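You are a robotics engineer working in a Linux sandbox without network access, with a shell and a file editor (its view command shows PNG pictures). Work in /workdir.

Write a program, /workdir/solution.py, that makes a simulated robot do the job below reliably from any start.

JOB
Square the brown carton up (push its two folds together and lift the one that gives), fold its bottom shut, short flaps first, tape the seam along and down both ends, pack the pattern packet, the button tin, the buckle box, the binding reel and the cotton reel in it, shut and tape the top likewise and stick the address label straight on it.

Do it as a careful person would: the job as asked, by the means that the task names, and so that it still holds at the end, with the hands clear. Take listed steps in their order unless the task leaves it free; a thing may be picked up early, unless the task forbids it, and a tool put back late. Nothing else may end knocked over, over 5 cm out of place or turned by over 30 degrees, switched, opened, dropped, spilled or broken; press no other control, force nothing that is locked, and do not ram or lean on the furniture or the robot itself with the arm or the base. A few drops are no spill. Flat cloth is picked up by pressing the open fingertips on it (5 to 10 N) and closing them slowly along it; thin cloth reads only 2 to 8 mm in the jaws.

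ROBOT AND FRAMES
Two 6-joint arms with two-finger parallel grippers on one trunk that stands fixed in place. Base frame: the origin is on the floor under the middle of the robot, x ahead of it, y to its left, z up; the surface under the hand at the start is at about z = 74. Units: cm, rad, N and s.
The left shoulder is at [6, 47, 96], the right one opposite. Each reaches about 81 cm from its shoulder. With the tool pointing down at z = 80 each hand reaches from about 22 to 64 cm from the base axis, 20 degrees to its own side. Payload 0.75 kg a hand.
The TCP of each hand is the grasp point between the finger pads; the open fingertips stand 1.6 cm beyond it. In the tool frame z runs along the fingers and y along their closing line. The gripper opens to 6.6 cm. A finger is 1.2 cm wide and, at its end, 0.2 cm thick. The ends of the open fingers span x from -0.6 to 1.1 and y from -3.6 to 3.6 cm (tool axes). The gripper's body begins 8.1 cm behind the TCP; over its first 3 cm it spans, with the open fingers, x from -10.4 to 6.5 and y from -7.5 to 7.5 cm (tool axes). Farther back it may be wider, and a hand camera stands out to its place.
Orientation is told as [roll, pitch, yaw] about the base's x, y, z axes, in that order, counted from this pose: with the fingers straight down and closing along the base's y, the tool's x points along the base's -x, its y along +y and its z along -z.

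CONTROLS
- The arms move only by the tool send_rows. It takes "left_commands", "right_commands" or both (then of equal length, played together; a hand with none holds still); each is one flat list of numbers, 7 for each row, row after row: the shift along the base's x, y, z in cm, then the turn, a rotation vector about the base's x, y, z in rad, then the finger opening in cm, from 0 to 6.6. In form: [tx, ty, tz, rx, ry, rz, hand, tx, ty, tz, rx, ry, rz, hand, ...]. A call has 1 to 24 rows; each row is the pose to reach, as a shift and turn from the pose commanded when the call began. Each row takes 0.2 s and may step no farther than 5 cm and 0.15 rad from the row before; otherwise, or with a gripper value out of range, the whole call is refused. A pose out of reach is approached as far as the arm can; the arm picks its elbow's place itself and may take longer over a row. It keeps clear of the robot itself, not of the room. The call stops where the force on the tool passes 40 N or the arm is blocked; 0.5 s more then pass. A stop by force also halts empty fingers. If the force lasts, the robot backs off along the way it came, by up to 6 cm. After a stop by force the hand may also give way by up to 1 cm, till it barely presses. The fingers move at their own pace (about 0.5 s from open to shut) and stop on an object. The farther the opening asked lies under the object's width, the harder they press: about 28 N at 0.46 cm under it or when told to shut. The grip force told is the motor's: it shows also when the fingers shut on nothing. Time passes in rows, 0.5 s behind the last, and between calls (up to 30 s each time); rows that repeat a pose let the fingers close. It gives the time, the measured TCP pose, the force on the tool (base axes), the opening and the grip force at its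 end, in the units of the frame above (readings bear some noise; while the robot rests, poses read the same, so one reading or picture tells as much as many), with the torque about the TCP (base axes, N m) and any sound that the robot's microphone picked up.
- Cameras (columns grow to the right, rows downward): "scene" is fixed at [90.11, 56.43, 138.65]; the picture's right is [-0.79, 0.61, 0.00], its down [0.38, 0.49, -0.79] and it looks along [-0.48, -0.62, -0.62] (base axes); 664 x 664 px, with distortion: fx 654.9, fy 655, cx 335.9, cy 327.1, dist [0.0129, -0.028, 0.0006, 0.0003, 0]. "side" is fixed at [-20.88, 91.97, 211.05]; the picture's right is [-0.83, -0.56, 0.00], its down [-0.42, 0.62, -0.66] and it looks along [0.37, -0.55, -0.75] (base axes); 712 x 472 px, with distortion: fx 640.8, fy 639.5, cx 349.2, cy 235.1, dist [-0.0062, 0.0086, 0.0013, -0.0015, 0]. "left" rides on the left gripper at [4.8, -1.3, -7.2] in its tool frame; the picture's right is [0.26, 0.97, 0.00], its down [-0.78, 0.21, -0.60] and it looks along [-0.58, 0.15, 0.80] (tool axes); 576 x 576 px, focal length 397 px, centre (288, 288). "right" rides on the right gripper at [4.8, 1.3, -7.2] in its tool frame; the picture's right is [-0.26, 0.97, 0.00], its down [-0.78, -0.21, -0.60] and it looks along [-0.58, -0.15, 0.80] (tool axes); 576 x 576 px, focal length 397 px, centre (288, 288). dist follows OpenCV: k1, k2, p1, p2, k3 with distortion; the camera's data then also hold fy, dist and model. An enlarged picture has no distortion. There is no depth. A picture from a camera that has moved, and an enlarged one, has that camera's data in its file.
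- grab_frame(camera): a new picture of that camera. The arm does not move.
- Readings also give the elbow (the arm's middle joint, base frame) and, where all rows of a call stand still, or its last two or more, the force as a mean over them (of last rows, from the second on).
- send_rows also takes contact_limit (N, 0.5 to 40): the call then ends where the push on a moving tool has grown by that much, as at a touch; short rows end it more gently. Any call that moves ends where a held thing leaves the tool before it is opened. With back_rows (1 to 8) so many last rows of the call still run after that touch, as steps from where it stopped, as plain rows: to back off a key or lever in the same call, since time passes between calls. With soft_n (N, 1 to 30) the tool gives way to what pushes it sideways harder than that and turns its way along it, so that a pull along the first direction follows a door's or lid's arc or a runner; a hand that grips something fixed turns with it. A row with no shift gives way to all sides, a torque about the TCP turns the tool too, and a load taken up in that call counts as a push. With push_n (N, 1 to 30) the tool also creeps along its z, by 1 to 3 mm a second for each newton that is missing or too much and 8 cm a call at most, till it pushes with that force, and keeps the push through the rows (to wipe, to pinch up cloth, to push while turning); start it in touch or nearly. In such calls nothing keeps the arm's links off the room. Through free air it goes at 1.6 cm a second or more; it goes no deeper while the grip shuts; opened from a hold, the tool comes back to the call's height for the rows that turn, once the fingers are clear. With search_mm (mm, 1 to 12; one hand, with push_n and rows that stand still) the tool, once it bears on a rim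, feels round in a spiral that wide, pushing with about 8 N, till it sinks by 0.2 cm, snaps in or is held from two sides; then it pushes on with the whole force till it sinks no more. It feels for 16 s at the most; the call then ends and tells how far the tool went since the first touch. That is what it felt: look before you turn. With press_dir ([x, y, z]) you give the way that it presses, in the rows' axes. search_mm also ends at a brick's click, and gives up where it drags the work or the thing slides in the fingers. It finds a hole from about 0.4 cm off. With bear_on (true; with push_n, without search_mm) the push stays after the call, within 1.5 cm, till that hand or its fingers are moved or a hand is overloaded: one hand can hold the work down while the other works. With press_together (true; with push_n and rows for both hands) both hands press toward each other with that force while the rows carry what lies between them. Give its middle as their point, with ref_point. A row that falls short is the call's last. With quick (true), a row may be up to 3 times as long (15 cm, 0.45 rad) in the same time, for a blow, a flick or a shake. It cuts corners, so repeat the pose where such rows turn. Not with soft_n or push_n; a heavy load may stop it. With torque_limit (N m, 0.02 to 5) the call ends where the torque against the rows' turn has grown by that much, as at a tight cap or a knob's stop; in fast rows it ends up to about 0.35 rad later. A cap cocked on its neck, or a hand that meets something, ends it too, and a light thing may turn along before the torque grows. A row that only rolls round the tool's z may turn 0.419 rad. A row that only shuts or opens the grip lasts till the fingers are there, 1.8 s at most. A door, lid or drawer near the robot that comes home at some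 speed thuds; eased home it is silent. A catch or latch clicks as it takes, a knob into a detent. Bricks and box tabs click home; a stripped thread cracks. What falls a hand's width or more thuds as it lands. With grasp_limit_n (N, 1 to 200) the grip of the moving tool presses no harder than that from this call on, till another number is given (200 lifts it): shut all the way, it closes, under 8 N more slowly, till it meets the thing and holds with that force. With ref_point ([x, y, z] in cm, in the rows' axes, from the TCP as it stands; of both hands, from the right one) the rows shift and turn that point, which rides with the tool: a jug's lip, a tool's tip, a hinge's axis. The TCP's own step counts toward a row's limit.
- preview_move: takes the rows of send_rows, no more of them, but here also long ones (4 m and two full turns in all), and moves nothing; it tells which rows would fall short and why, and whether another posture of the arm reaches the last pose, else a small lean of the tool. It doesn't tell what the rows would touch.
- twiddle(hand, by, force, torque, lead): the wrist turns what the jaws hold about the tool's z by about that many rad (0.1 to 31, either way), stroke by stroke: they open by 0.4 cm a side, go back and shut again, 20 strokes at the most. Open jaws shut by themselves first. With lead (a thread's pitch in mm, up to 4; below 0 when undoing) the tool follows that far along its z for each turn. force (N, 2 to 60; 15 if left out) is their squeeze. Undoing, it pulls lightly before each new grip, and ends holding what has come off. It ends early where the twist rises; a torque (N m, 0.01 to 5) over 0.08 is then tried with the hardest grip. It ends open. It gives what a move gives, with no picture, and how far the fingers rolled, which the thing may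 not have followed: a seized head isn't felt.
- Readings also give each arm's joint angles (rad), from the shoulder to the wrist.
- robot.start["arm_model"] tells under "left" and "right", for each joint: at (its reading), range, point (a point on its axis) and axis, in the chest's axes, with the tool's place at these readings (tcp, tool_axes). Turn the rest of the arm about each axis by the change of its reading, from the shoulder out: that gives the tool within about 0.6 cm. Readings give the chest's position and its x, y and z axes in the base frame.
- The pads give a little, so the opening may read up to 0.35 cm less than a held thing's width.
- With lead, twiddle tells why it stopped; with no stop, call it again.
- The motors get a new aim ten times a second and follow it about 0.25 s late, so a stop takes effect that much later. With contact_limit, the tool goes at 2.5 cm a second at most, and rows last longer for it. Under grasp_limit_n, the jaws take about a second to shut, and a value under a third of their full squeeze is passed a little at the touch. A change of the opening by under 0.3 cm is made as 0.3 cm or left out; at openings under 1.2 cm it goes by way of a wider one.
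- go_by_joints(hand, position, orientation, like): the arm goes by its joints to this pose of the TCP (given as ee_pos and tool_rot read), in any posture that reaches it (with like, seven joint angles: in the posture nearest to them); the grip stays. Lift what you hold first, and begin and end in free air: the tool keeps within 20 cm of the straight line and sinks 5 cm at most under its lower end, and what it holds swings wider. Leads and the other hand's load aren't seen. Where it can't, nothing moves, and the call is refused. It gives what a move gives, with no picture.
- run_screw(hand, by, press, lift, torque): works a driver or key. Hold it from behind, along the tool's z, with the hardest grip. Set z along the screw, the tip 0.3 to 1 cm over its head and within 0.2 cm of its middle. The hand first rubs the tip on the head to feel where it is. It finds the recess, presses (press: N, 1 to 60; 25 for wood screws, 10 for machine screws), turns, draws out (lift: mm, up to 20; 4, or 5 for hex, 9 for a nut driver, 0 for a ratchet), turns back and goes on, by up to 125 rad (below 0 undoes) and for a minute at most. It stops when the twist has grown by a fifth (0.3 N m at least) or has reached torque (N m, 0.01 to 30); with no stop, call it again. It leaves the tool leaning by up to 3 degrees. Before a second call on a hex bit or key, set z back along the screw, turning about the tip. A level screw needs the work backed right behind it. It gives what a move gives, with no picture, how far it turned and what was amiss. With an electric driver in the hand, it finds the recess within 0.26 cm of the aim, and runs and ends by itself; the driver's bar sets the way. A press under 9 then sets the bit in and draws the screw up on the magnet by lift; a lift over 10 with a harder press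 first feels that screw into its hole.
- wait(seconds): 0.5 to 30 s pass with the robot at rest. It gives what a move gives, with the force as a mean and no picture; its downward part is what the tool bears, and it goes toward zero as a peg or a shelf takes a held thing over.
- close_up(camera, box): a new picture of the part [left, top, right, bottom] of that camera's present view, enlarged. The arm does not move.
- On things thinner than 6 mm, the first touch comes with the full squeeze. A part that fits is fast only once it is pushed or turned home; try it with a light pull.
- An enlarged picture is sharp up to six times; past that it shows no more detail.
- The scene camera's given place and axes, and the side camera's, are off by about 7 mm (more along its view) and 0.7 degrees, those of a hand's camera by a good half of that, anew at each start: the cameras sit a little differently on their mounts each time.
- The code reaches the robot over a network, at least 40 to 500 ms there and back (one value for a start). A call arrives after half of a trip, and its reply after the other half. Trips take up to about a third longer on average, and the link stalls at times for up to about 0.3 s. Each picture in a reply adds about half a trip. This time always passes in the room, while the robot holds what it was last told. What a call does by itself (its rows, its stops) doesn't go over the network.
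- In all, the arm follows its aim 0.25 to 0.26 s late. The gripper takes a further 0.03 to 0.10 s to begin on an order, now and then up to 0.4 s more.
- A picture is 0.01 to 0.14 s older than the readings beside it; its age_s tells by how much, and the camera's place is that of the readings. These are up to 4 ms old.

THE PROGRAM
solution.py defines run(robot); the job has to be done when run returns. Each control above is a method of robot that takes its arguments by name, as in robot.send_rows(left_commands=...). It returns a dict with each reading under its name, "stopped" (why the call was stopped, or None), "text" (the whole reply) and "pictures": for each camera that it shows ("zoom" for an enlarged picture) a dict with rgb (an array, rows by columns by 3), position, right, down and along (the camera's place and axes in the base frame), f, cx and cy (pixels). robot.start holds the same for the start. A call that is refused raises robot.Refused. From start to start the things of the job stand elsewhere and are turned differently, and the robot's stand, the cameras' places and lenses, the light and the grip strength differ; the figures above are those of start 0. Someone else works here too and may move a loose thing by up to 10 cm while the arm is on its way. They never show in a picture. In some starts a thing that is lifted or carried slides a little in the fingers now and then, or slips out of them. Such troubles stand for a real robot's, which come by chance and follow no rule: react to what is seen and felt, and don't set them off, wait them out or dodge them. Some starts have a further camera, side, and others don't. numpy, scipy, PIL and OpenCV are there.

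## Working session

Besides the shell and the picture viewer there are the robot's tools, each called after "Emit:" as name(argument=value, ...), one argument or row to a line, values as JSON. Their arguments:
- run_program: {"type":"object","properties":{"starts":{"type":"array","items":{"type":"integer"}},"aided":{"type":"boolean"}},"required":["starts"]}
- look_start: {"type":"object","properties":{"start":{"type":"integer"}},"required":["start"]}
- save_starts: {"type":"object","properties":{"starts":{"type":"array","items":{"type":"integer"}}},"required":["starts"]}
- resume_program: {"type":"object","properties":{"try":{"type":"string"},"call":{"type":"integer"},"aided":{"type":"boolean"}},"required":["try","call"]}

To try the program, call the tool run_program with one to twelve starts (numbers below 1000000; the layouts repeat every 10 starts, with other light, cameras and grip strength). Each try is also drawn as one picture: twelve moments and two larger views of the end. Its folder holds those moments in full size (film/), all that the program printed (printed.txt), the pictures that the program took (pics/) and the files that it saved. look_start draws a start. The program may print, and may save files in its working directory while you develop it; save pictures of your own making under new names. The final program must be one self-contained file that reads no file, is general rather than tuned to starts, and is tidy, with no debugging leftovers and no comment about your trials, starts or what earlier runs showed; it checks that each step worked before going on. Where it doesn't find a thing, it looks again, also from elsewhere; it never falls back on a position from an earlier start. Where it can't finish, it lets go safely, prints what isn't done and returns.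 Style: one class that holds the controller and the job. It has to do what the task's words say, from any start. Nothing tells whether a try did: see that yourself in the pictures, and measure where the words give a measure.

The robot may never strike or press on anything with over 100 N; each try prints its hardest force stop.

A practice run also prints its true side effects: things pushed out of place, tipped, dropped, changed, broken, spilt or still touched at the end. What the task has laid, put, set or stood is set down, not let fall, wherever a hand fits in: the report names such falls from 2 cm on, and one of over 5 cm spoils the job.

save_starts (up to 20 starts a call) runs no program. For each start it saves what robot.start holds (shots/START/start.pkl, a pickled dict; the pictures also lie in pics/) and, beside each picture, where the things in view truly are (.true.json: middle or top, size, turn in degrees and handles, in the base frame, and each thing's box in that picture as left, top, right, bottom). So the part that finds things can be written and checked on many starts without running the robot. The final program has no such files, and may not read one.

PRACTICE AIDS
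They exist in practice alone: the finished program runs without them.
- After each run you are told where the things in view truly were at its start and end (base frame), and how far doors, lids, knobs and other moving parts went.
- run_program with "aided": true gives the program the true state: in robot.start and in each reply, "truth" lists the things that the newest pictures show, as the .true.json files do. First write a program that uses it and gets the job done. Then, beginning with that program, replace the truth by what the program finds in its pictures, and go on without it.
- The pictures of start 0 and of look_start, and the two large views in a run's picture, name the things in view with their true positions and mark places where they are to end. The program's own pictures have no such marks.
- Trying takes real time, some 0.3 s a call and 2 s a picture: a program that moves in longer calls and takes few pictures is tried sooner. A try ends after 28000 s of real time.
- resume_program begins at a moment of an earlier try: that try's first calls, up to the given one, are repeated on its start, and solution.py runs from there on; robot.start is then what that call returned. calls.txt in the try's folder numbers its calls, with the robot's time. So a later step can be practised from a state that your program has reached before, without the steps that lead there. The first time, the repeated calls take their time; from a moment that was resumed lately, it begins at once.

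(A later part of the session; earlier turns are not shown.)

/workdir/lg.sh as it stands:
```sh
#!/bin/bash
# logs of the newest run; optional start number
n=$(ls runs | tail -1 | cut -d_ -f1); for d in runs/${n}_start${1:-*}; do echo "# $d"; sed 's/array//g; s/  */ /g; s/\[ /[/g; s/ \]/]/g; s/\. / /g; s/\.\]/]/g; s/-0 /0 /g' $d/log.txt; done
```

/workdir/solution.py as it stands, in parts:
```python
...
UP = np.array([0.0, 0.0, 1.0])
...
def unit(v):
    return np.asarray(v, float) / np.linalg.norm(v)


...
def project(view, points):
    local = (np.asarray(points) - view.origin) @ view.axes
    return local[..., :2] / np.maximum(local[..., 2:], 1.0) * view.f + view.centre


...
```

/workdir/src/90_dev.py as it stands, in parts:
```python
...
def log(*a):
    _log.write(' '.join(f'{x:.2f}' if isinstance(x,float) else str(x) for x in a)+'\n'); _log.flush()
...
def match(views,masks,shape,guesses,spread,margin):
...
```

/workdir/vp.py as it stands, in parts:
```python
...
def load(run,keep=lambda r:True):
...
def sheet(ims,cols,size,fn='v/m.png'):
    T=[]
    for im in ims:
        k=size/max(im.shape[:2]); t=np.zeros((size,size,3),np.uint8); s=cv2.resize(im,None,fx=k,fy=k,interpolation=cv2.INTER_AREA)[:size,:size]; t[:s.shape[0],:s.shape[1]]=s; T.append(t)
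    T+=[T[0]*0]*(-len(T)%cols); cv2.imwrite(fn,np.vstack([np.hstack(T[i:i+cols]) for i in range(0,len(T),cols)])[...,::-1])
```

View /workdir/v/m.png

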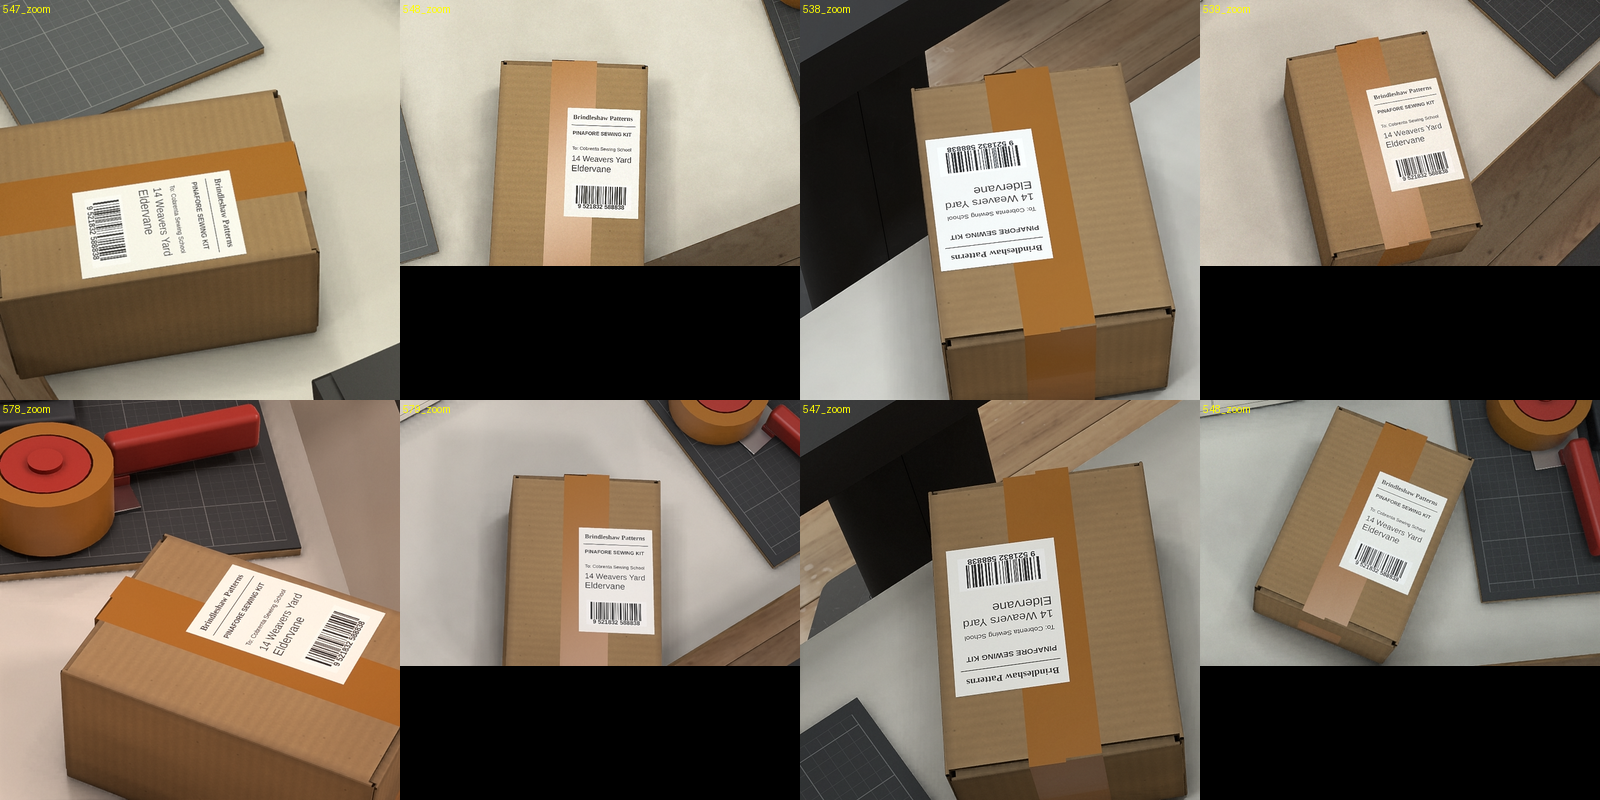

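```bash
cd /workdir && cat > t43.py <<'E'
from vp import *
import sys
from solution import UP,vec
ims=[]
for S,i in ((115,0),(115,1),(119,0),(113,1),(111,0),(112,0)):
    r=load(f'065_start{S}',lambda r:r['tag']=='tape')[i]
    top=r['rim']+UP*.25; al=r['along']; ac=np.cross(al,UP)
    for v in r['views']:
        im=v.rgb.copy()
        for s in (1,-1):
            if m.unit(v.origin-top-al*s*11.35)@al*s>0:
              for z in (1.5,2.5,3.5):
                for p in m.project(v,top+al*s*11.35-UP*z+np.outer([-5,-1,1,5],ac)): cv2.circle(im,tuple(p.astype(int)),2,(0,255,255),-1)
        cv2.putText(im,f"{S}.{i} {v.camera} {m.unit(v.origin-top-al*11.35)@al:.2f} {-m.unit(v.origin-top+al*11.35)@al:.2f}",(5,30),0,1,(255,255,0),2)
        ims.append(im)
    ims+=[ims[-1]*0]*(-len(ims)%4)
sheet(ims[:16],4,400)
E
python3 t43.py
```

```text
(no output)
```

View /workdir/v/m.png

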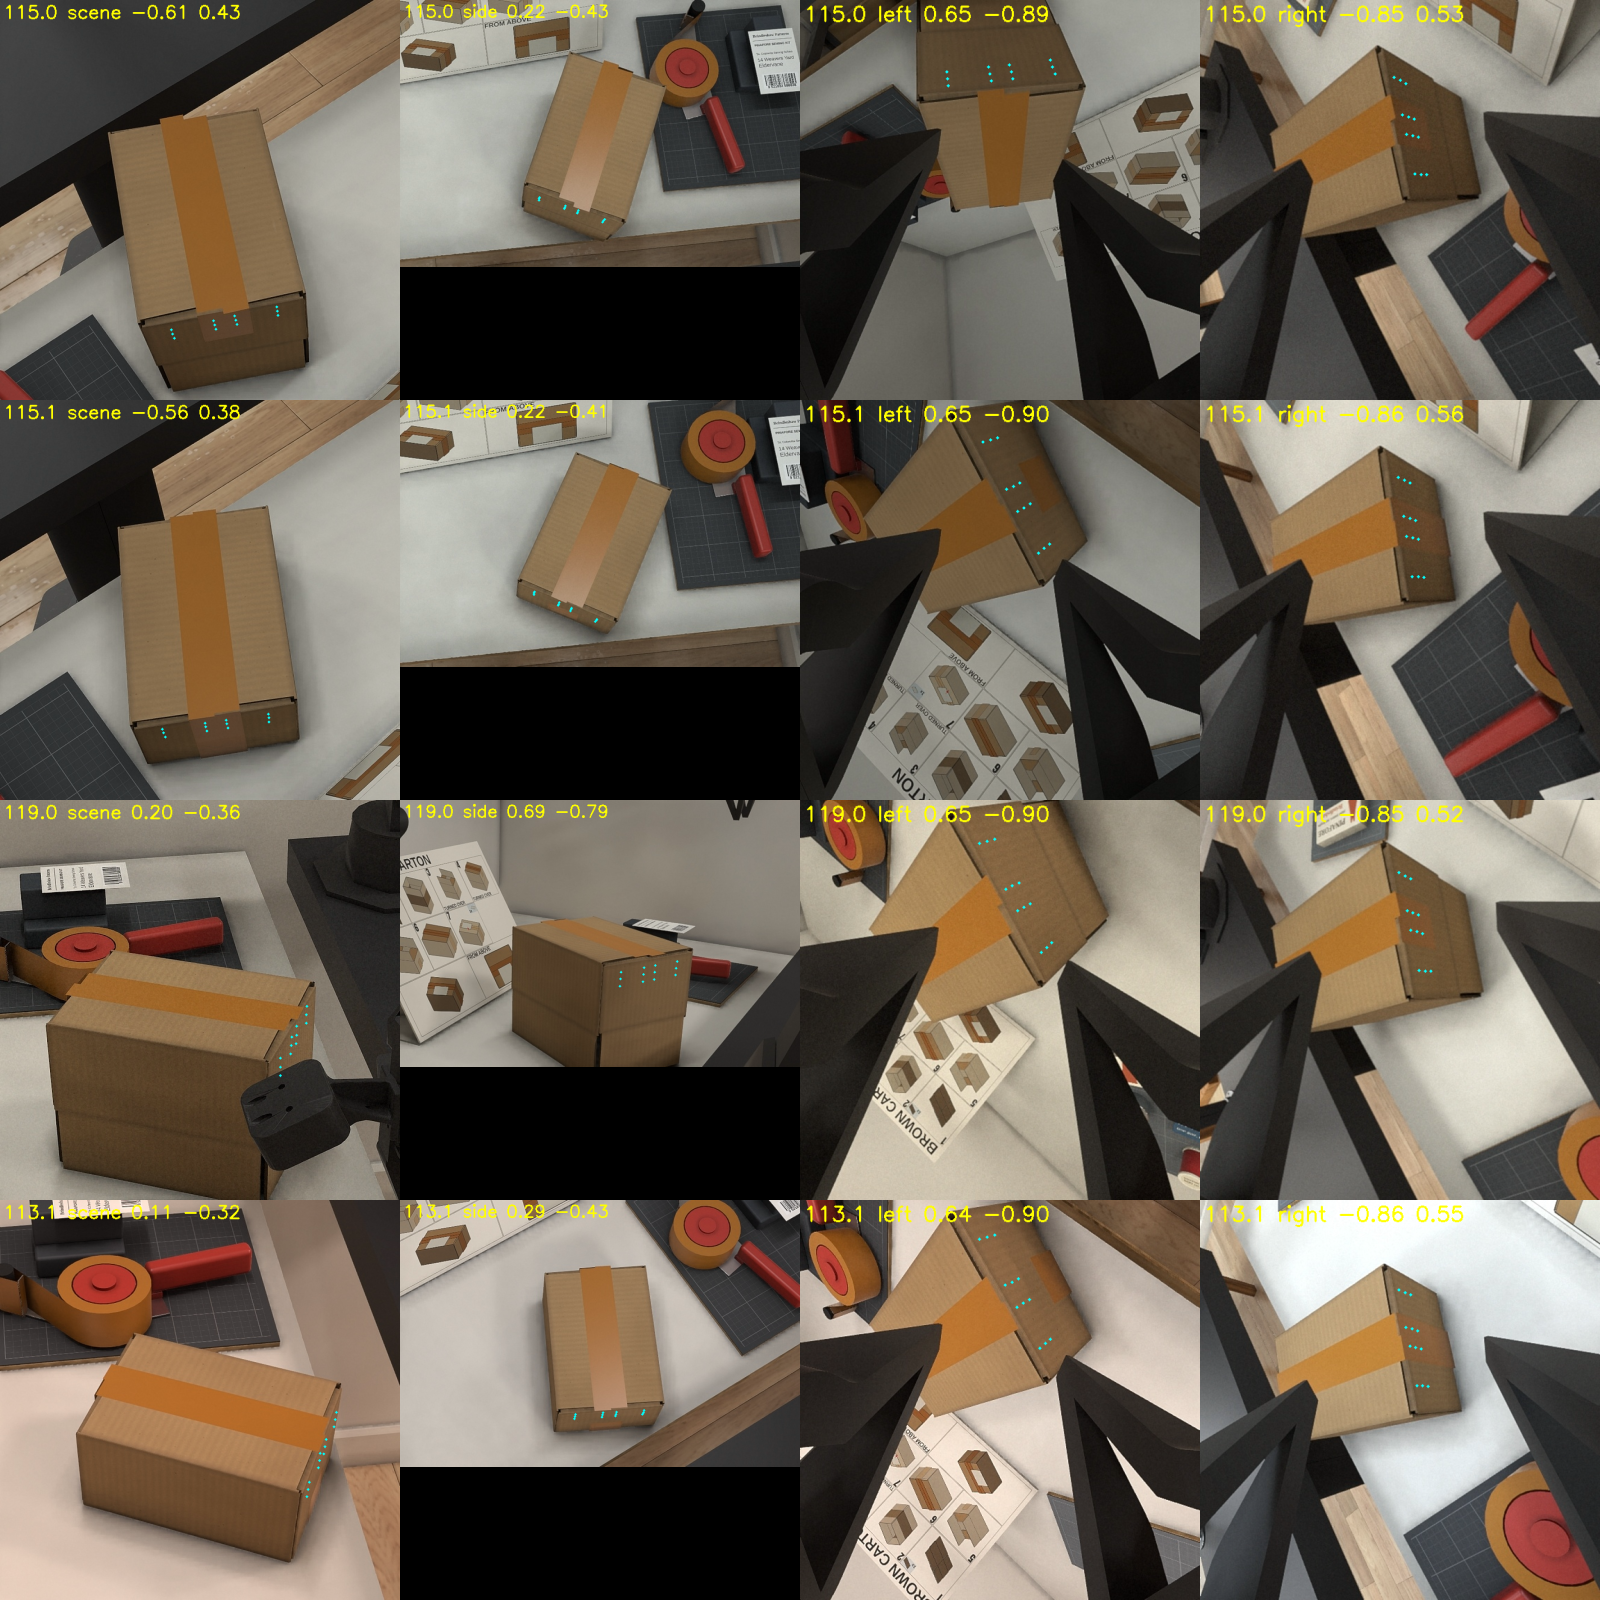

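```bash
cd /workdir && cat > t44.py <<'E'
import re,sys,glob
for d in sorted(glob.glob(f'runs/{sys.argv[1]}_start*')):
    L=open(d+'/log.txt').read().splitlines(); rows=[]; calls={}
    for l in L:
        if 'roller' in l:
            n=[float(x) for x in re.findall(r'-?\d+\.?\d*',l)]; rows.append(n)
        if 'snap' in l: rows.append('SNAP')
        if re.match(r'#\d+ tape',l) or 'TROUBLE' in l and rows:
            e=re.findall(r'array\(\[([^\]]*)\]',l)
            print(d[-3:],e[-1][:2] if e else '??',' '.join(r if r=='SNAP' else f"({r[1]:.1f},{r[2]:.1f},{r[3]:.1f}|{r[4]:.1f})" for r in rows[int(sys.argv[2]):int(sys.argv[3])])); rows=[]
E
python3 t44.py 065 7 -2; sed -n '/^18[5-9]\|^19[0-4]/p' runs/065_start115/calls.txt | cut -c1-200 | head -12
```

```text
110 6, (9.1,0.1,0.7|0.6) (14.7,-0.6,-1.4|0.6) (12.0,0.1,-1.9|-0.5) (11.7,0.1,-3.0|-0.8) (11.5,0.2,-5.7|-1.0) (18.3,0.5,-4.0|-1.0) SNAP
110 6, (8.7,-0.4,-0.0|0.4) (14.7,-0.6,-2.6|0.4) (11.8,-0.3,-3.6|-0.7) (11.5,-0.1,-4.6|-1.0) (11.2,-0.0,-7.1|-1.3) (18.1,0.2,-5.5|-1.3) SNAP
111 1, (8.9,-0.0,0.1|0.4) (14.7,-0.6,-2.2|0.4) (11.1,0.1,-2.5|-1.0) (10.9,0.0,-3.3|-1.6) (10.6,-0.0,-6.0|-1.9) SNAP (17.4,0.2,-4.4|-1.9)
111 11 (9.1,-0.2,0.6|0.6) (14.6,-0.9,-1.6|0.6) (11.7,0.0,-2.1|-0.8) (11.3,-0.0,-3.1|-1.2) (11.1,-0.0,-5.7|-1.4) (18.1,0.2,-4.2|-1.4) SNAP
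112 6, (9.2,-0.3,0.1|0.7) (15.0,-0.8,-2.1|0.7) (11.4,-0.1,-2.7|-0.9) (11.0,-0.1,-3.7|-1.5) (10.5,0.0,-6.1|-2.0) (17.4,-0.1,-4.8|-2.0) SNAP
113 11 (9.9,0.0,-0.0|1.3) (15.6,-0.6,-2.5|1.3) (11.3,0.1,-3.2|-0.5) (10.9,-0.0,-4.1|-1.6) (10.5,-0.0,-6.8|-2.0) (17.6,0.2,-5.2|-2.0) SNAP
113 0, (10.2,-0.2,-0.1|1.5) (15.8,-0.6,-2.6|1.5) (11.1,-0.1,-3.2|-0.5) (11.0,-0.0,-4.2|-1.5) (10.2,-0.1,-6.8|-2.3) (17.4,0.4,-5.1|-2.3) SNAP
115 0, (9.0,0.0,-0.4|1.0) (15.0,-0.7,-3.5|1.0) (11.2,-0.0,-4.0|-0.7) (10.8,-0.1,-5.0|-1.7) (10.5,-0.0,-7.7|-2.0) SNAP (17.0,0.1,-6.1|-2.0)
115 0, (9.8,-0.4,0.1|1.1) (15.4,-0.7,-2.3|1.1) (11.3,0.1,-2.8|-0.6) (10.8,-0.0,-3.7|-1.7) (10.6,-0.1,-6.5|-1.9) (17.3,0.2,-4.9|-1.9) SNAP
116 ?? (3.8,0.1,0.3|1.6)
117 10 (9.1,-0.3,-0.3|0.6) (14.7,-0.7,-2.3|0.6) (11.4,-0.1,-2.8|-0.9) (10.9,-0.2,-3.9|-1.6) (10.3,-0.1,-6.5|-2.2) (17.1,0.2,-4.9|-2.2) SNAP
118 12 (9.4,-0.1,0.6|0.7) (14.9,-0.6,-1.6|0.7) (12.0,-0.0,-2.4|-0.5) (11.7,0.1,-3.3|-0.8) (11.4,-0.1,-5.9|-1.1) (18.4,0.3,-4.2|-1.1) SNAP
119 0, (9.9,0.2,-0.8|1.6) (16.0,-0.7,-3.7|1.6) (11.0,0.0,-4.1|-0.4) (10.9,0.0,-5.1|-1.6) (10.4,-0.2,-8.0|-2.1) SNAP (17.5,0.3,-6.2|-2.1)
119 11 (10.7,-0.4,-0.2|1.8) (16.1,-0.9,-2.3|1.8) (11.6,-0.2,-2.9|-0.3) (11.1,-0.2,-3.8|-1.4) (10.8,-0.1,-6.6|-1.7) (17.9,0.2,-4.8|-1.7) SNAP
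185 311.5 s send_rows
186 312.4 s send_rows
187 315.9 s send_rows
188 319.3 s send_rows
189 323.2 s send_rows
190 323.4 s grab_frame
191 323.7 s close_up
192 324.1 s close_up
193 326.6 s send_rows
194 327.5 s send_rows
```

```bash
cd /workdir && ./lg.sh 116 | grep -v "^#[0-9]* \(30\|90\|over\|let\|near\|off\|far90\|49\) " | cut -c1-190; ./lg.sh 114 | grep -v "!!" | cut -c1-160 | head -40
```

```text
# runs/065_start116
== #0 find the carton t0 real0
#3 search flat carton [44.5 11.5 94] 0.99
#38 calibrated [44.7 10.8 93.1] 0.008 [1.3 0 0.2 -3.8 1.5 -1.3] [1.8 0.1 -0.1 -2.1 -1.3 3.2] [0.1 0.1]
== #38 square the carton up t70 real179
#40 search tape gun [50 -27.5 15] 0.85
#42 fit [44.7 10.8 93.1] v2 0.00 L68 
#42 gaps [2 0.8] by 0.6 gun [50 -27.5 15]
#48 fit [45.1 11.2 92.1] v2 0.00 L56 err[-0.6 0.6 -0.2 -0.1 0] th=2 C[45.9 3.1 74.8] y92
#48 gaps [1.6 1.1] by 0.3 gun [50 -27.5 15]
#51 fit [45.1 11.2 92.1] v2 0.00 L109 err[-0.5 0.6 -0.2 -0.2 0] th=2 C[45.9 3.1 74.8] y92
#58 lifted 0.46 0.93 36.22 27.61
#65 free le[0.2 -0.2 -0.1]F[6 -2 -5] re[0.1 -0.1 -0.2]F[8 4 0] th=2 C[46 5.3 74.8] y92
#68 fit [45.1 13.4 91.9 2] v2 0.00 L67 
#70 search tape gun [50 -27.5 15] 0.85
#72 fit [45.1 13.4 91.9] v2 0.00 L64 
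#72 gaps [1 3.2] by -1.1 gun [50 -27.5 15]
#78 fit [45.2 12.3 92.3] v2 0.00 L90 err[-0.6 0.5 -0.2 0 0] th=2 C[46 4.2 74.8] y92
#78 gaps [1 2.2] by -0.6 gun [50 -27.5 15]
#81 fit [45.2 12.3 92.3] v2 0.00 L106 err[-0.5 0.6 -0.2 0.1 0] th=2 C[46 4.2 74.8] y92
 MOVED #88 pattern packet [59.4 35.5 75.9] [59.3 38.2 75.9] near21
 MOVED #88 button tin [50 39.6 76.1] [50 42.5 76.1] near21
 MOVED #88 buckle box [50.3 30.7 76] [50.1 33.6 76] near13
 MOVED #88 binding reel [41.4 39.4 76] [41.4 42.4 76] near21
 MOVED #88 cotton reel [41.7 31.3 77.4] [41.6 34.3 77.4] near13
#88 lifted 0.36 0.97 36.57 30.01
 MOVED #93 goods board [48.6 35.2 74.4] [48.5 38.1 74.4] near18
#95 free le[0 -0.1 -0.3]F[7 -2 -5] re[0 -0.1 0.3]F[9 5 -2] th=2 C[45.7 8.2 74.8] y92
#98 fit [44.9 16.2 92.2 1.8] v2 0.00 L61 
#100 search tape gun [50 -27.5 15] 0.82
#102 fit [44.9 16.2 92.2] v2 0.00 L63 
#102 gaps [1 6.2] by -2.6 gun [50 -27.5 15]
#108 fit [45.2 13.5 93.7] v2 0.00 L98 err[-0.6 0.6 -0.2 -0.5 0] th=2 C[46.3 5.4 74.8] y94
#108 gaps [1 3.6] by -1.3 gun [50 -27.5 15]
#114 fit [45.4 12.3 94.7] v2 0.00 L101 err[-0.5 0.6 -0.2 0.1 0] th=2 C[46.5 4.3 74.8] y95
#114 gaps [1 2.4] by -0.7 gun [50 -27.5 15]
#120 fit [45.4 11.7 95.8] v2 0.00 L102 err[-0.4 0.6 -0.2 0.5 0] th=2 C[46.5 3.6 74.8] y95
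#120 gaps [1 1.9] by -0.4 gun [50 -27.5 15]
#123 fit [45.4 11.7 95.8] v2 0.00 L110 err[-0.4 0.6 -0.2 0.4 0] th=2 C[46.5 3.6 74.8] y95
#130 lifted 0.42 0.90 36.72 35.78
#137 free le[0.1 -0.2 -0.2]F[6 -2 -4] re[0.1 -0.7 -0.2]F[9 4 -2] th=69 C[46.7 5 81.5] y94
#140 fit [46 7.9 94.4 70.2] v2 0.00 L87 
#144 pinched le[0.1 0 -0.2]F[-1 -1 -6] re[0.1 -0.4 -0.1]F[4 1 1] th=69 B[b-6] C[45.3 4.8 83.5] y94 TILT78
#146 up le[0.1 0 -0.6]F[-13 13 -5] re[0 -0.4 -0.1]F[3 0 1] th=75 B[b-2] C[40.3 1.4 87.2] y100
#151 fit [40.2 1.7 100.3 105.5 -0.2 -0.8 -0.6 2.5] v2 0.00 L80 err[-0.3 0.2 0 0.8 0.4] th=75 C[40.6 1.5 86.6] y100
== #151 fold the bottom shut t258 real585
#156 fit [40.1 1.9 100.1 106.1 -0.8 0.6 -0.1 -0] v2 0.00 L86 err[-0.5 0.4 -0.1 0.6 1] th=75 C[40.5 1.5 86.7] y99
#172 fit [41 4.1 101.7 93.9 0 0.7 -2.2 67] v2 0.00 L81 err[-0.5 0.5 0 -0.3 0.8] th=87 B[r70] T[f2] C[41.5 3.7 86.6] y102
#177 fit [40.9 4.1 102 94.7 0.9 0.7 -3.7 67] v2 0.00 L66 err[-0.4 0.4 0 0.6 1.6] th=87 B[f-2 r70] C[41.3 3.6 86.7] y101
#191 fit [42.1 3.3 100.1 93.8 2.1 66.3 -6.3 67] v2 0.00 L43 err[-0.3 0.3 0 0.2 0.6] th=87 B[f-2 l69 r68] C[42.3 3 86.7] y100
#196 fit [37.4 -5.2 147 92.9 0.1 74.4 -2.2 67] v2 0.00 L50 err[-0.7 0.5 0 -0.7 -0.3] th=87 B[f-2 l69 r68] C[38 -5.7 86.6] y148
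#204 fit [37.5 -5.6 145.6 92.9 49.6 85 -1.9 85] v2 0.00 L61 err[-0.4 0.4 -0.3 -0.4 0.3] th=87 B[b46 l89 r89] C[38 -6.1 87] y146
#219 held le[-0.7 -0.8 -0.1]F[-5 8 21] re[0.2 -0.1 -0.2]F[9 6 2] th=87 B[f90 b90 l90 r90] C[38.1 -6.7 86.6] y151
== #219 tape the bottom t364 real879
#221 fit [37.7 -5.7 149.6 92.3 90 90 89.4 90] v2 0.04 L56 err[-0.4 1 0 -1.3 -0.3] th=87 B[f90 b90 l90 r90] C[38.1 -6.7 86.6] y151
#225 fit [50.6 -28 15.7 78] v3 0.04 L62 gun err[-0.4 0.8 0.2] tilt 0/0 yaw 14.0
#229 gun gap 2.17 q [0.4 0.5 2.3 -2.9 0.4 -0.1]
#233 fit [55.6 0.1 -0.3] v3 0.04 L55 gun err[-0.4 0.5 0] tilt 8/9 yaw 15.0
#238 fit [52.8 -1 -0.8] v3 0.11 L35 gun err[0 -0.4 0.1] tilt 86/88 yaw 162.0
#242 roller [-11.7 0.4 -6.1] miss [0.8 0] F [19 3 0] 
#243 roller [-10.9 0.1 -4.7] miss [1.6 0] F [4 -3 -9] 
#244 roller [-8.4 0 1.6] miss [1.6 0] F [14 8 3] 
#247 fit [49 -0.7 0.2] v3 0.13 L27 gun err[-0.3 -0.5 -0.3] tilt 87/92 yaw 11.0
#248 roller [-8.6 0.8 1.3] miss [1.6 0.2] F [1 1 9] 
#249 roller [-6.6 0.8 1.3] miss [1.6 0.2] F [6 2 14] 
#250 roller [-2.6 0.8 1.3] miss [1.6 0.1] F [5 3 12] 
 !! #254 roll:1210 heard:snap
#254 roller [3.8 0.1 0.3] miss [1.6 -0.8] F [0 -8 2] 
#255 roller [10 0.2 -0.7] miss [1.6 -1.8] F [3 -10 4] 
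#256 roller [16.1 -0.5 -4] miss [1.6 -1.8] F [3 -14 -6] 
TROUBLE tape the bottom Trouble('the tape gun does not follow the carton') ['tape:1274', 'roll_tape:1237', 'roll:1215']
# runs/065_start114
== #0 find the carton t0 real0
#3 search flat carton [42 3.5 110] 0.81
#39 calibrated [42.6 3.2 110.9] 0.017 [0 -0.6 0.6 2.2 -1.2 -5.7] [-0.6 -0.3 0.1 0.6 1.9 0.6] [0.1 0.1]
== #39 square the carton up t72 real179
#41 search tape gun [45.5 -34 5] 0.44
#43 fit [42.6 3.2 110.9] v2 0.00 L102 
#43 gaps [11.8 -0.1] by 4.1 gun [45.5 -34 5]
#49 fit [41.5 7.2 109.6] v2 0.00 L90 err[-0.4 -0.3 -0.2 -1.1 0] th=2 C[44.5 0.4 74.8] y111
#49 gaps [11.8 4.2] by 0.0 gun [45.5 -34 5]
#52 fit [41.5 7.3 109.7] v2 0.00 L95 err[-0.4 -0.2 -0.2 -1.1 0] th=2 C[44.5 0.4 74.8] y111
#58 lifted 0.38 0.71 36.83 36.73
#63 lifted 0.49 1.00 36.86 36.69
#68 lifted 0.36 0.72 36.82 36.57
#75 fit [41 9.9 109.4 2] v2 0.00 L102 
#77 search tape gun [45.5 -34 5] 0.44
#79 fit [41 9.9 109.4] v2 0.00 L103 
#79 gaps [10.6 6.9] by 0.0 gun [45.5 -34 5]
#82 fit [41 9.9 109.4] v2 0.00 L96 err[-0.4 -0.2 -0.2 -1 0] th=2 C[43.9 3 74.8] y110
#88 lifted 0.45 0.82 36.70 36.54
#93 lifted 0.36 0.98 36.87 36.71
#98 lifted 0.38 0.62 36.78 36.59
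#105 fit [40.3 12.4 109.5 1.9] v2 0.00 L101 
#107 search tape gun [45.5 -34 5] 0.44
#109 fit [40.3 12.4 109.5] v2 0.00 L101 
#109 gaps [8 9.5] by -0.0 gun [45.5 -34 5]
#112 fit [40.3 12.4 109.5] v2 0.00 L95 err[-0.4 -0.2 -0.2 -1.2 0] th=2 C[43.3 5.5 74.8] y111
#118 lifted 0.41 0.86 36.77 36.59
#123 lifted 0.47 0.80 36.93 36.65
#128 lifted 0.41 1.08 37.20 27.53
#131 over le[-0.4 -0.1 -0.2]F[-5 5 1] re[-1.1 1.1 -0.3]F[-10 -8 0] th=2 C[42.8 6.8 74.8] y109
#135 free le[-0.2 0 -0.2]F[4 -2 -5] re[-0.1 0 -0.7]F[12 6 -1] th=2 C[42.8 6.8 74.8] y109
#140 fit [40.2 13.8 107.7 1.9] v2 0.00 L100 
#142 search tape gun [45.5 -34 5] 0.44
#144 fit [40.2 13.8 107.7] v2 0.00 L101 
#144 gaps [6.4 11] by -0.0 gun [45.5 -34 5]
#147 fit [40.2 13.8 107.7] v2 0.00 L95 err[-0.2 -0.1 -0.2 -0.9 0] th=2 C[42.8 6.8 74.8] y109
#154 lifted 0.38 1.06 36.86 36.57
#159 lifted 0.46 1.00 36.99 28.86
#162 over le[-0.2 -0.3 -0]F[-6 4 0] re[-0.8 1 -0.1]F[-10 -8 1] th=2 C[41.4 6.8 74.8] y106
```

```bash
cd /workdir; ls; wc -l src/*.py; cat exp.py; cat mk.sh; cat ed.py
```

```text
base.py
dry.py
drymore.py
ed.py
exp.py
fake.py
fit2.py
fit3.pkl
fit3.py
fit4.py
fit_0044.jpg
fit_0047.jpg
fit_0062.jpg
fit_0071.jpg
fit_0076.jpg
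fit_0088.jpg
fit_0093.jpg
fit_0103.jpg
fit_0108.jpg
fit_0115.jpg
fit_0126.jpg
fitk.py
geo.py
keys
kin.py
last.sh
lastn.sh
lastz.sh
lg.sh
lib.py
log.txt
mk.sh
mkkeys.py
mont.py
old
pics
reach.py
rec.pkl
runs
shots
solution.py
src
start0
t1.py
t10.py
t11.py
t12.py
t13.py
t14.py
t15.py
t16.py
t17.py
t18.py
t18b.py
t19.py
t2.py
t20.py
t21.py
t22.py
t23.py
t24.py
t25.py
t26.py
t27.py
t28.py
t29.py
t3.py
t30.py
t31.py
t32.py
t33.py
t34.py
t35.py
t36.py
t37.py
t38.py
t39.py
t4.py
t40.py
t41.py
t42.py
t43.py
t44.py
t5.py
t6.py
t7.py
t8.py
t9.py
tcam.py
v
views.pkl
vis.py
vp.py
which
  172 src/00_head.py
  302 src/05_sight.py
    5 src/09_class.py
  180 src/10_motion.py
  158 src/20_look.py
  144 src/30_square.py
  148 src/40_turn.py
  172 src/50_tape.py
   41 src/60_flip.py
  109 src/70_pack.py
   53 src/80_label.py
    7 src/85_job.py
  113 src/90_dev.py
 1604 total
def run(robot):
    s=fresh(robot); play(s)
#!/bin/bash
cd /workdir; cat src/[0-9]*.py exp.py > solution.py; python3 -c "import solution"
import glob
def sub(a,b,f=None):
    fs=[g for g in ([f] if f else sorted(glob.glob('/workdir/src/*.py'))) if a in open(g).read()]
    assert len(fs)==1 and open(fs[0]).read().count(a)==1,(fs,[open(g).read().count(a) for g in fs],a)
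    s=open(fs[0]).read(); open(fs[0],'w').write(s.replace(a,b))
def redo(name,text,f=None):
    """replace a whole method or function"""
    import re
    for g in ([f] if f else sorted(glob.glob('/workdir/src/[0-8]*.py'))):
        s=open(g).read(); m=re.search(r'^(    @staticmethod\n)?( *)def %s\(.*\n((\2 .*)?\n)*'%name,s,re.M) if name else None
        if m and len(m.group(2))<=4:
            old=m.group(0); tail=old[len(old.rstrip('\n')):]
            open(g,'w').write(s[:m.start()]+(text.strip('\n')+tail if text.strip() else '')+s[m.end():]); return
    raise KeyError(name)
```

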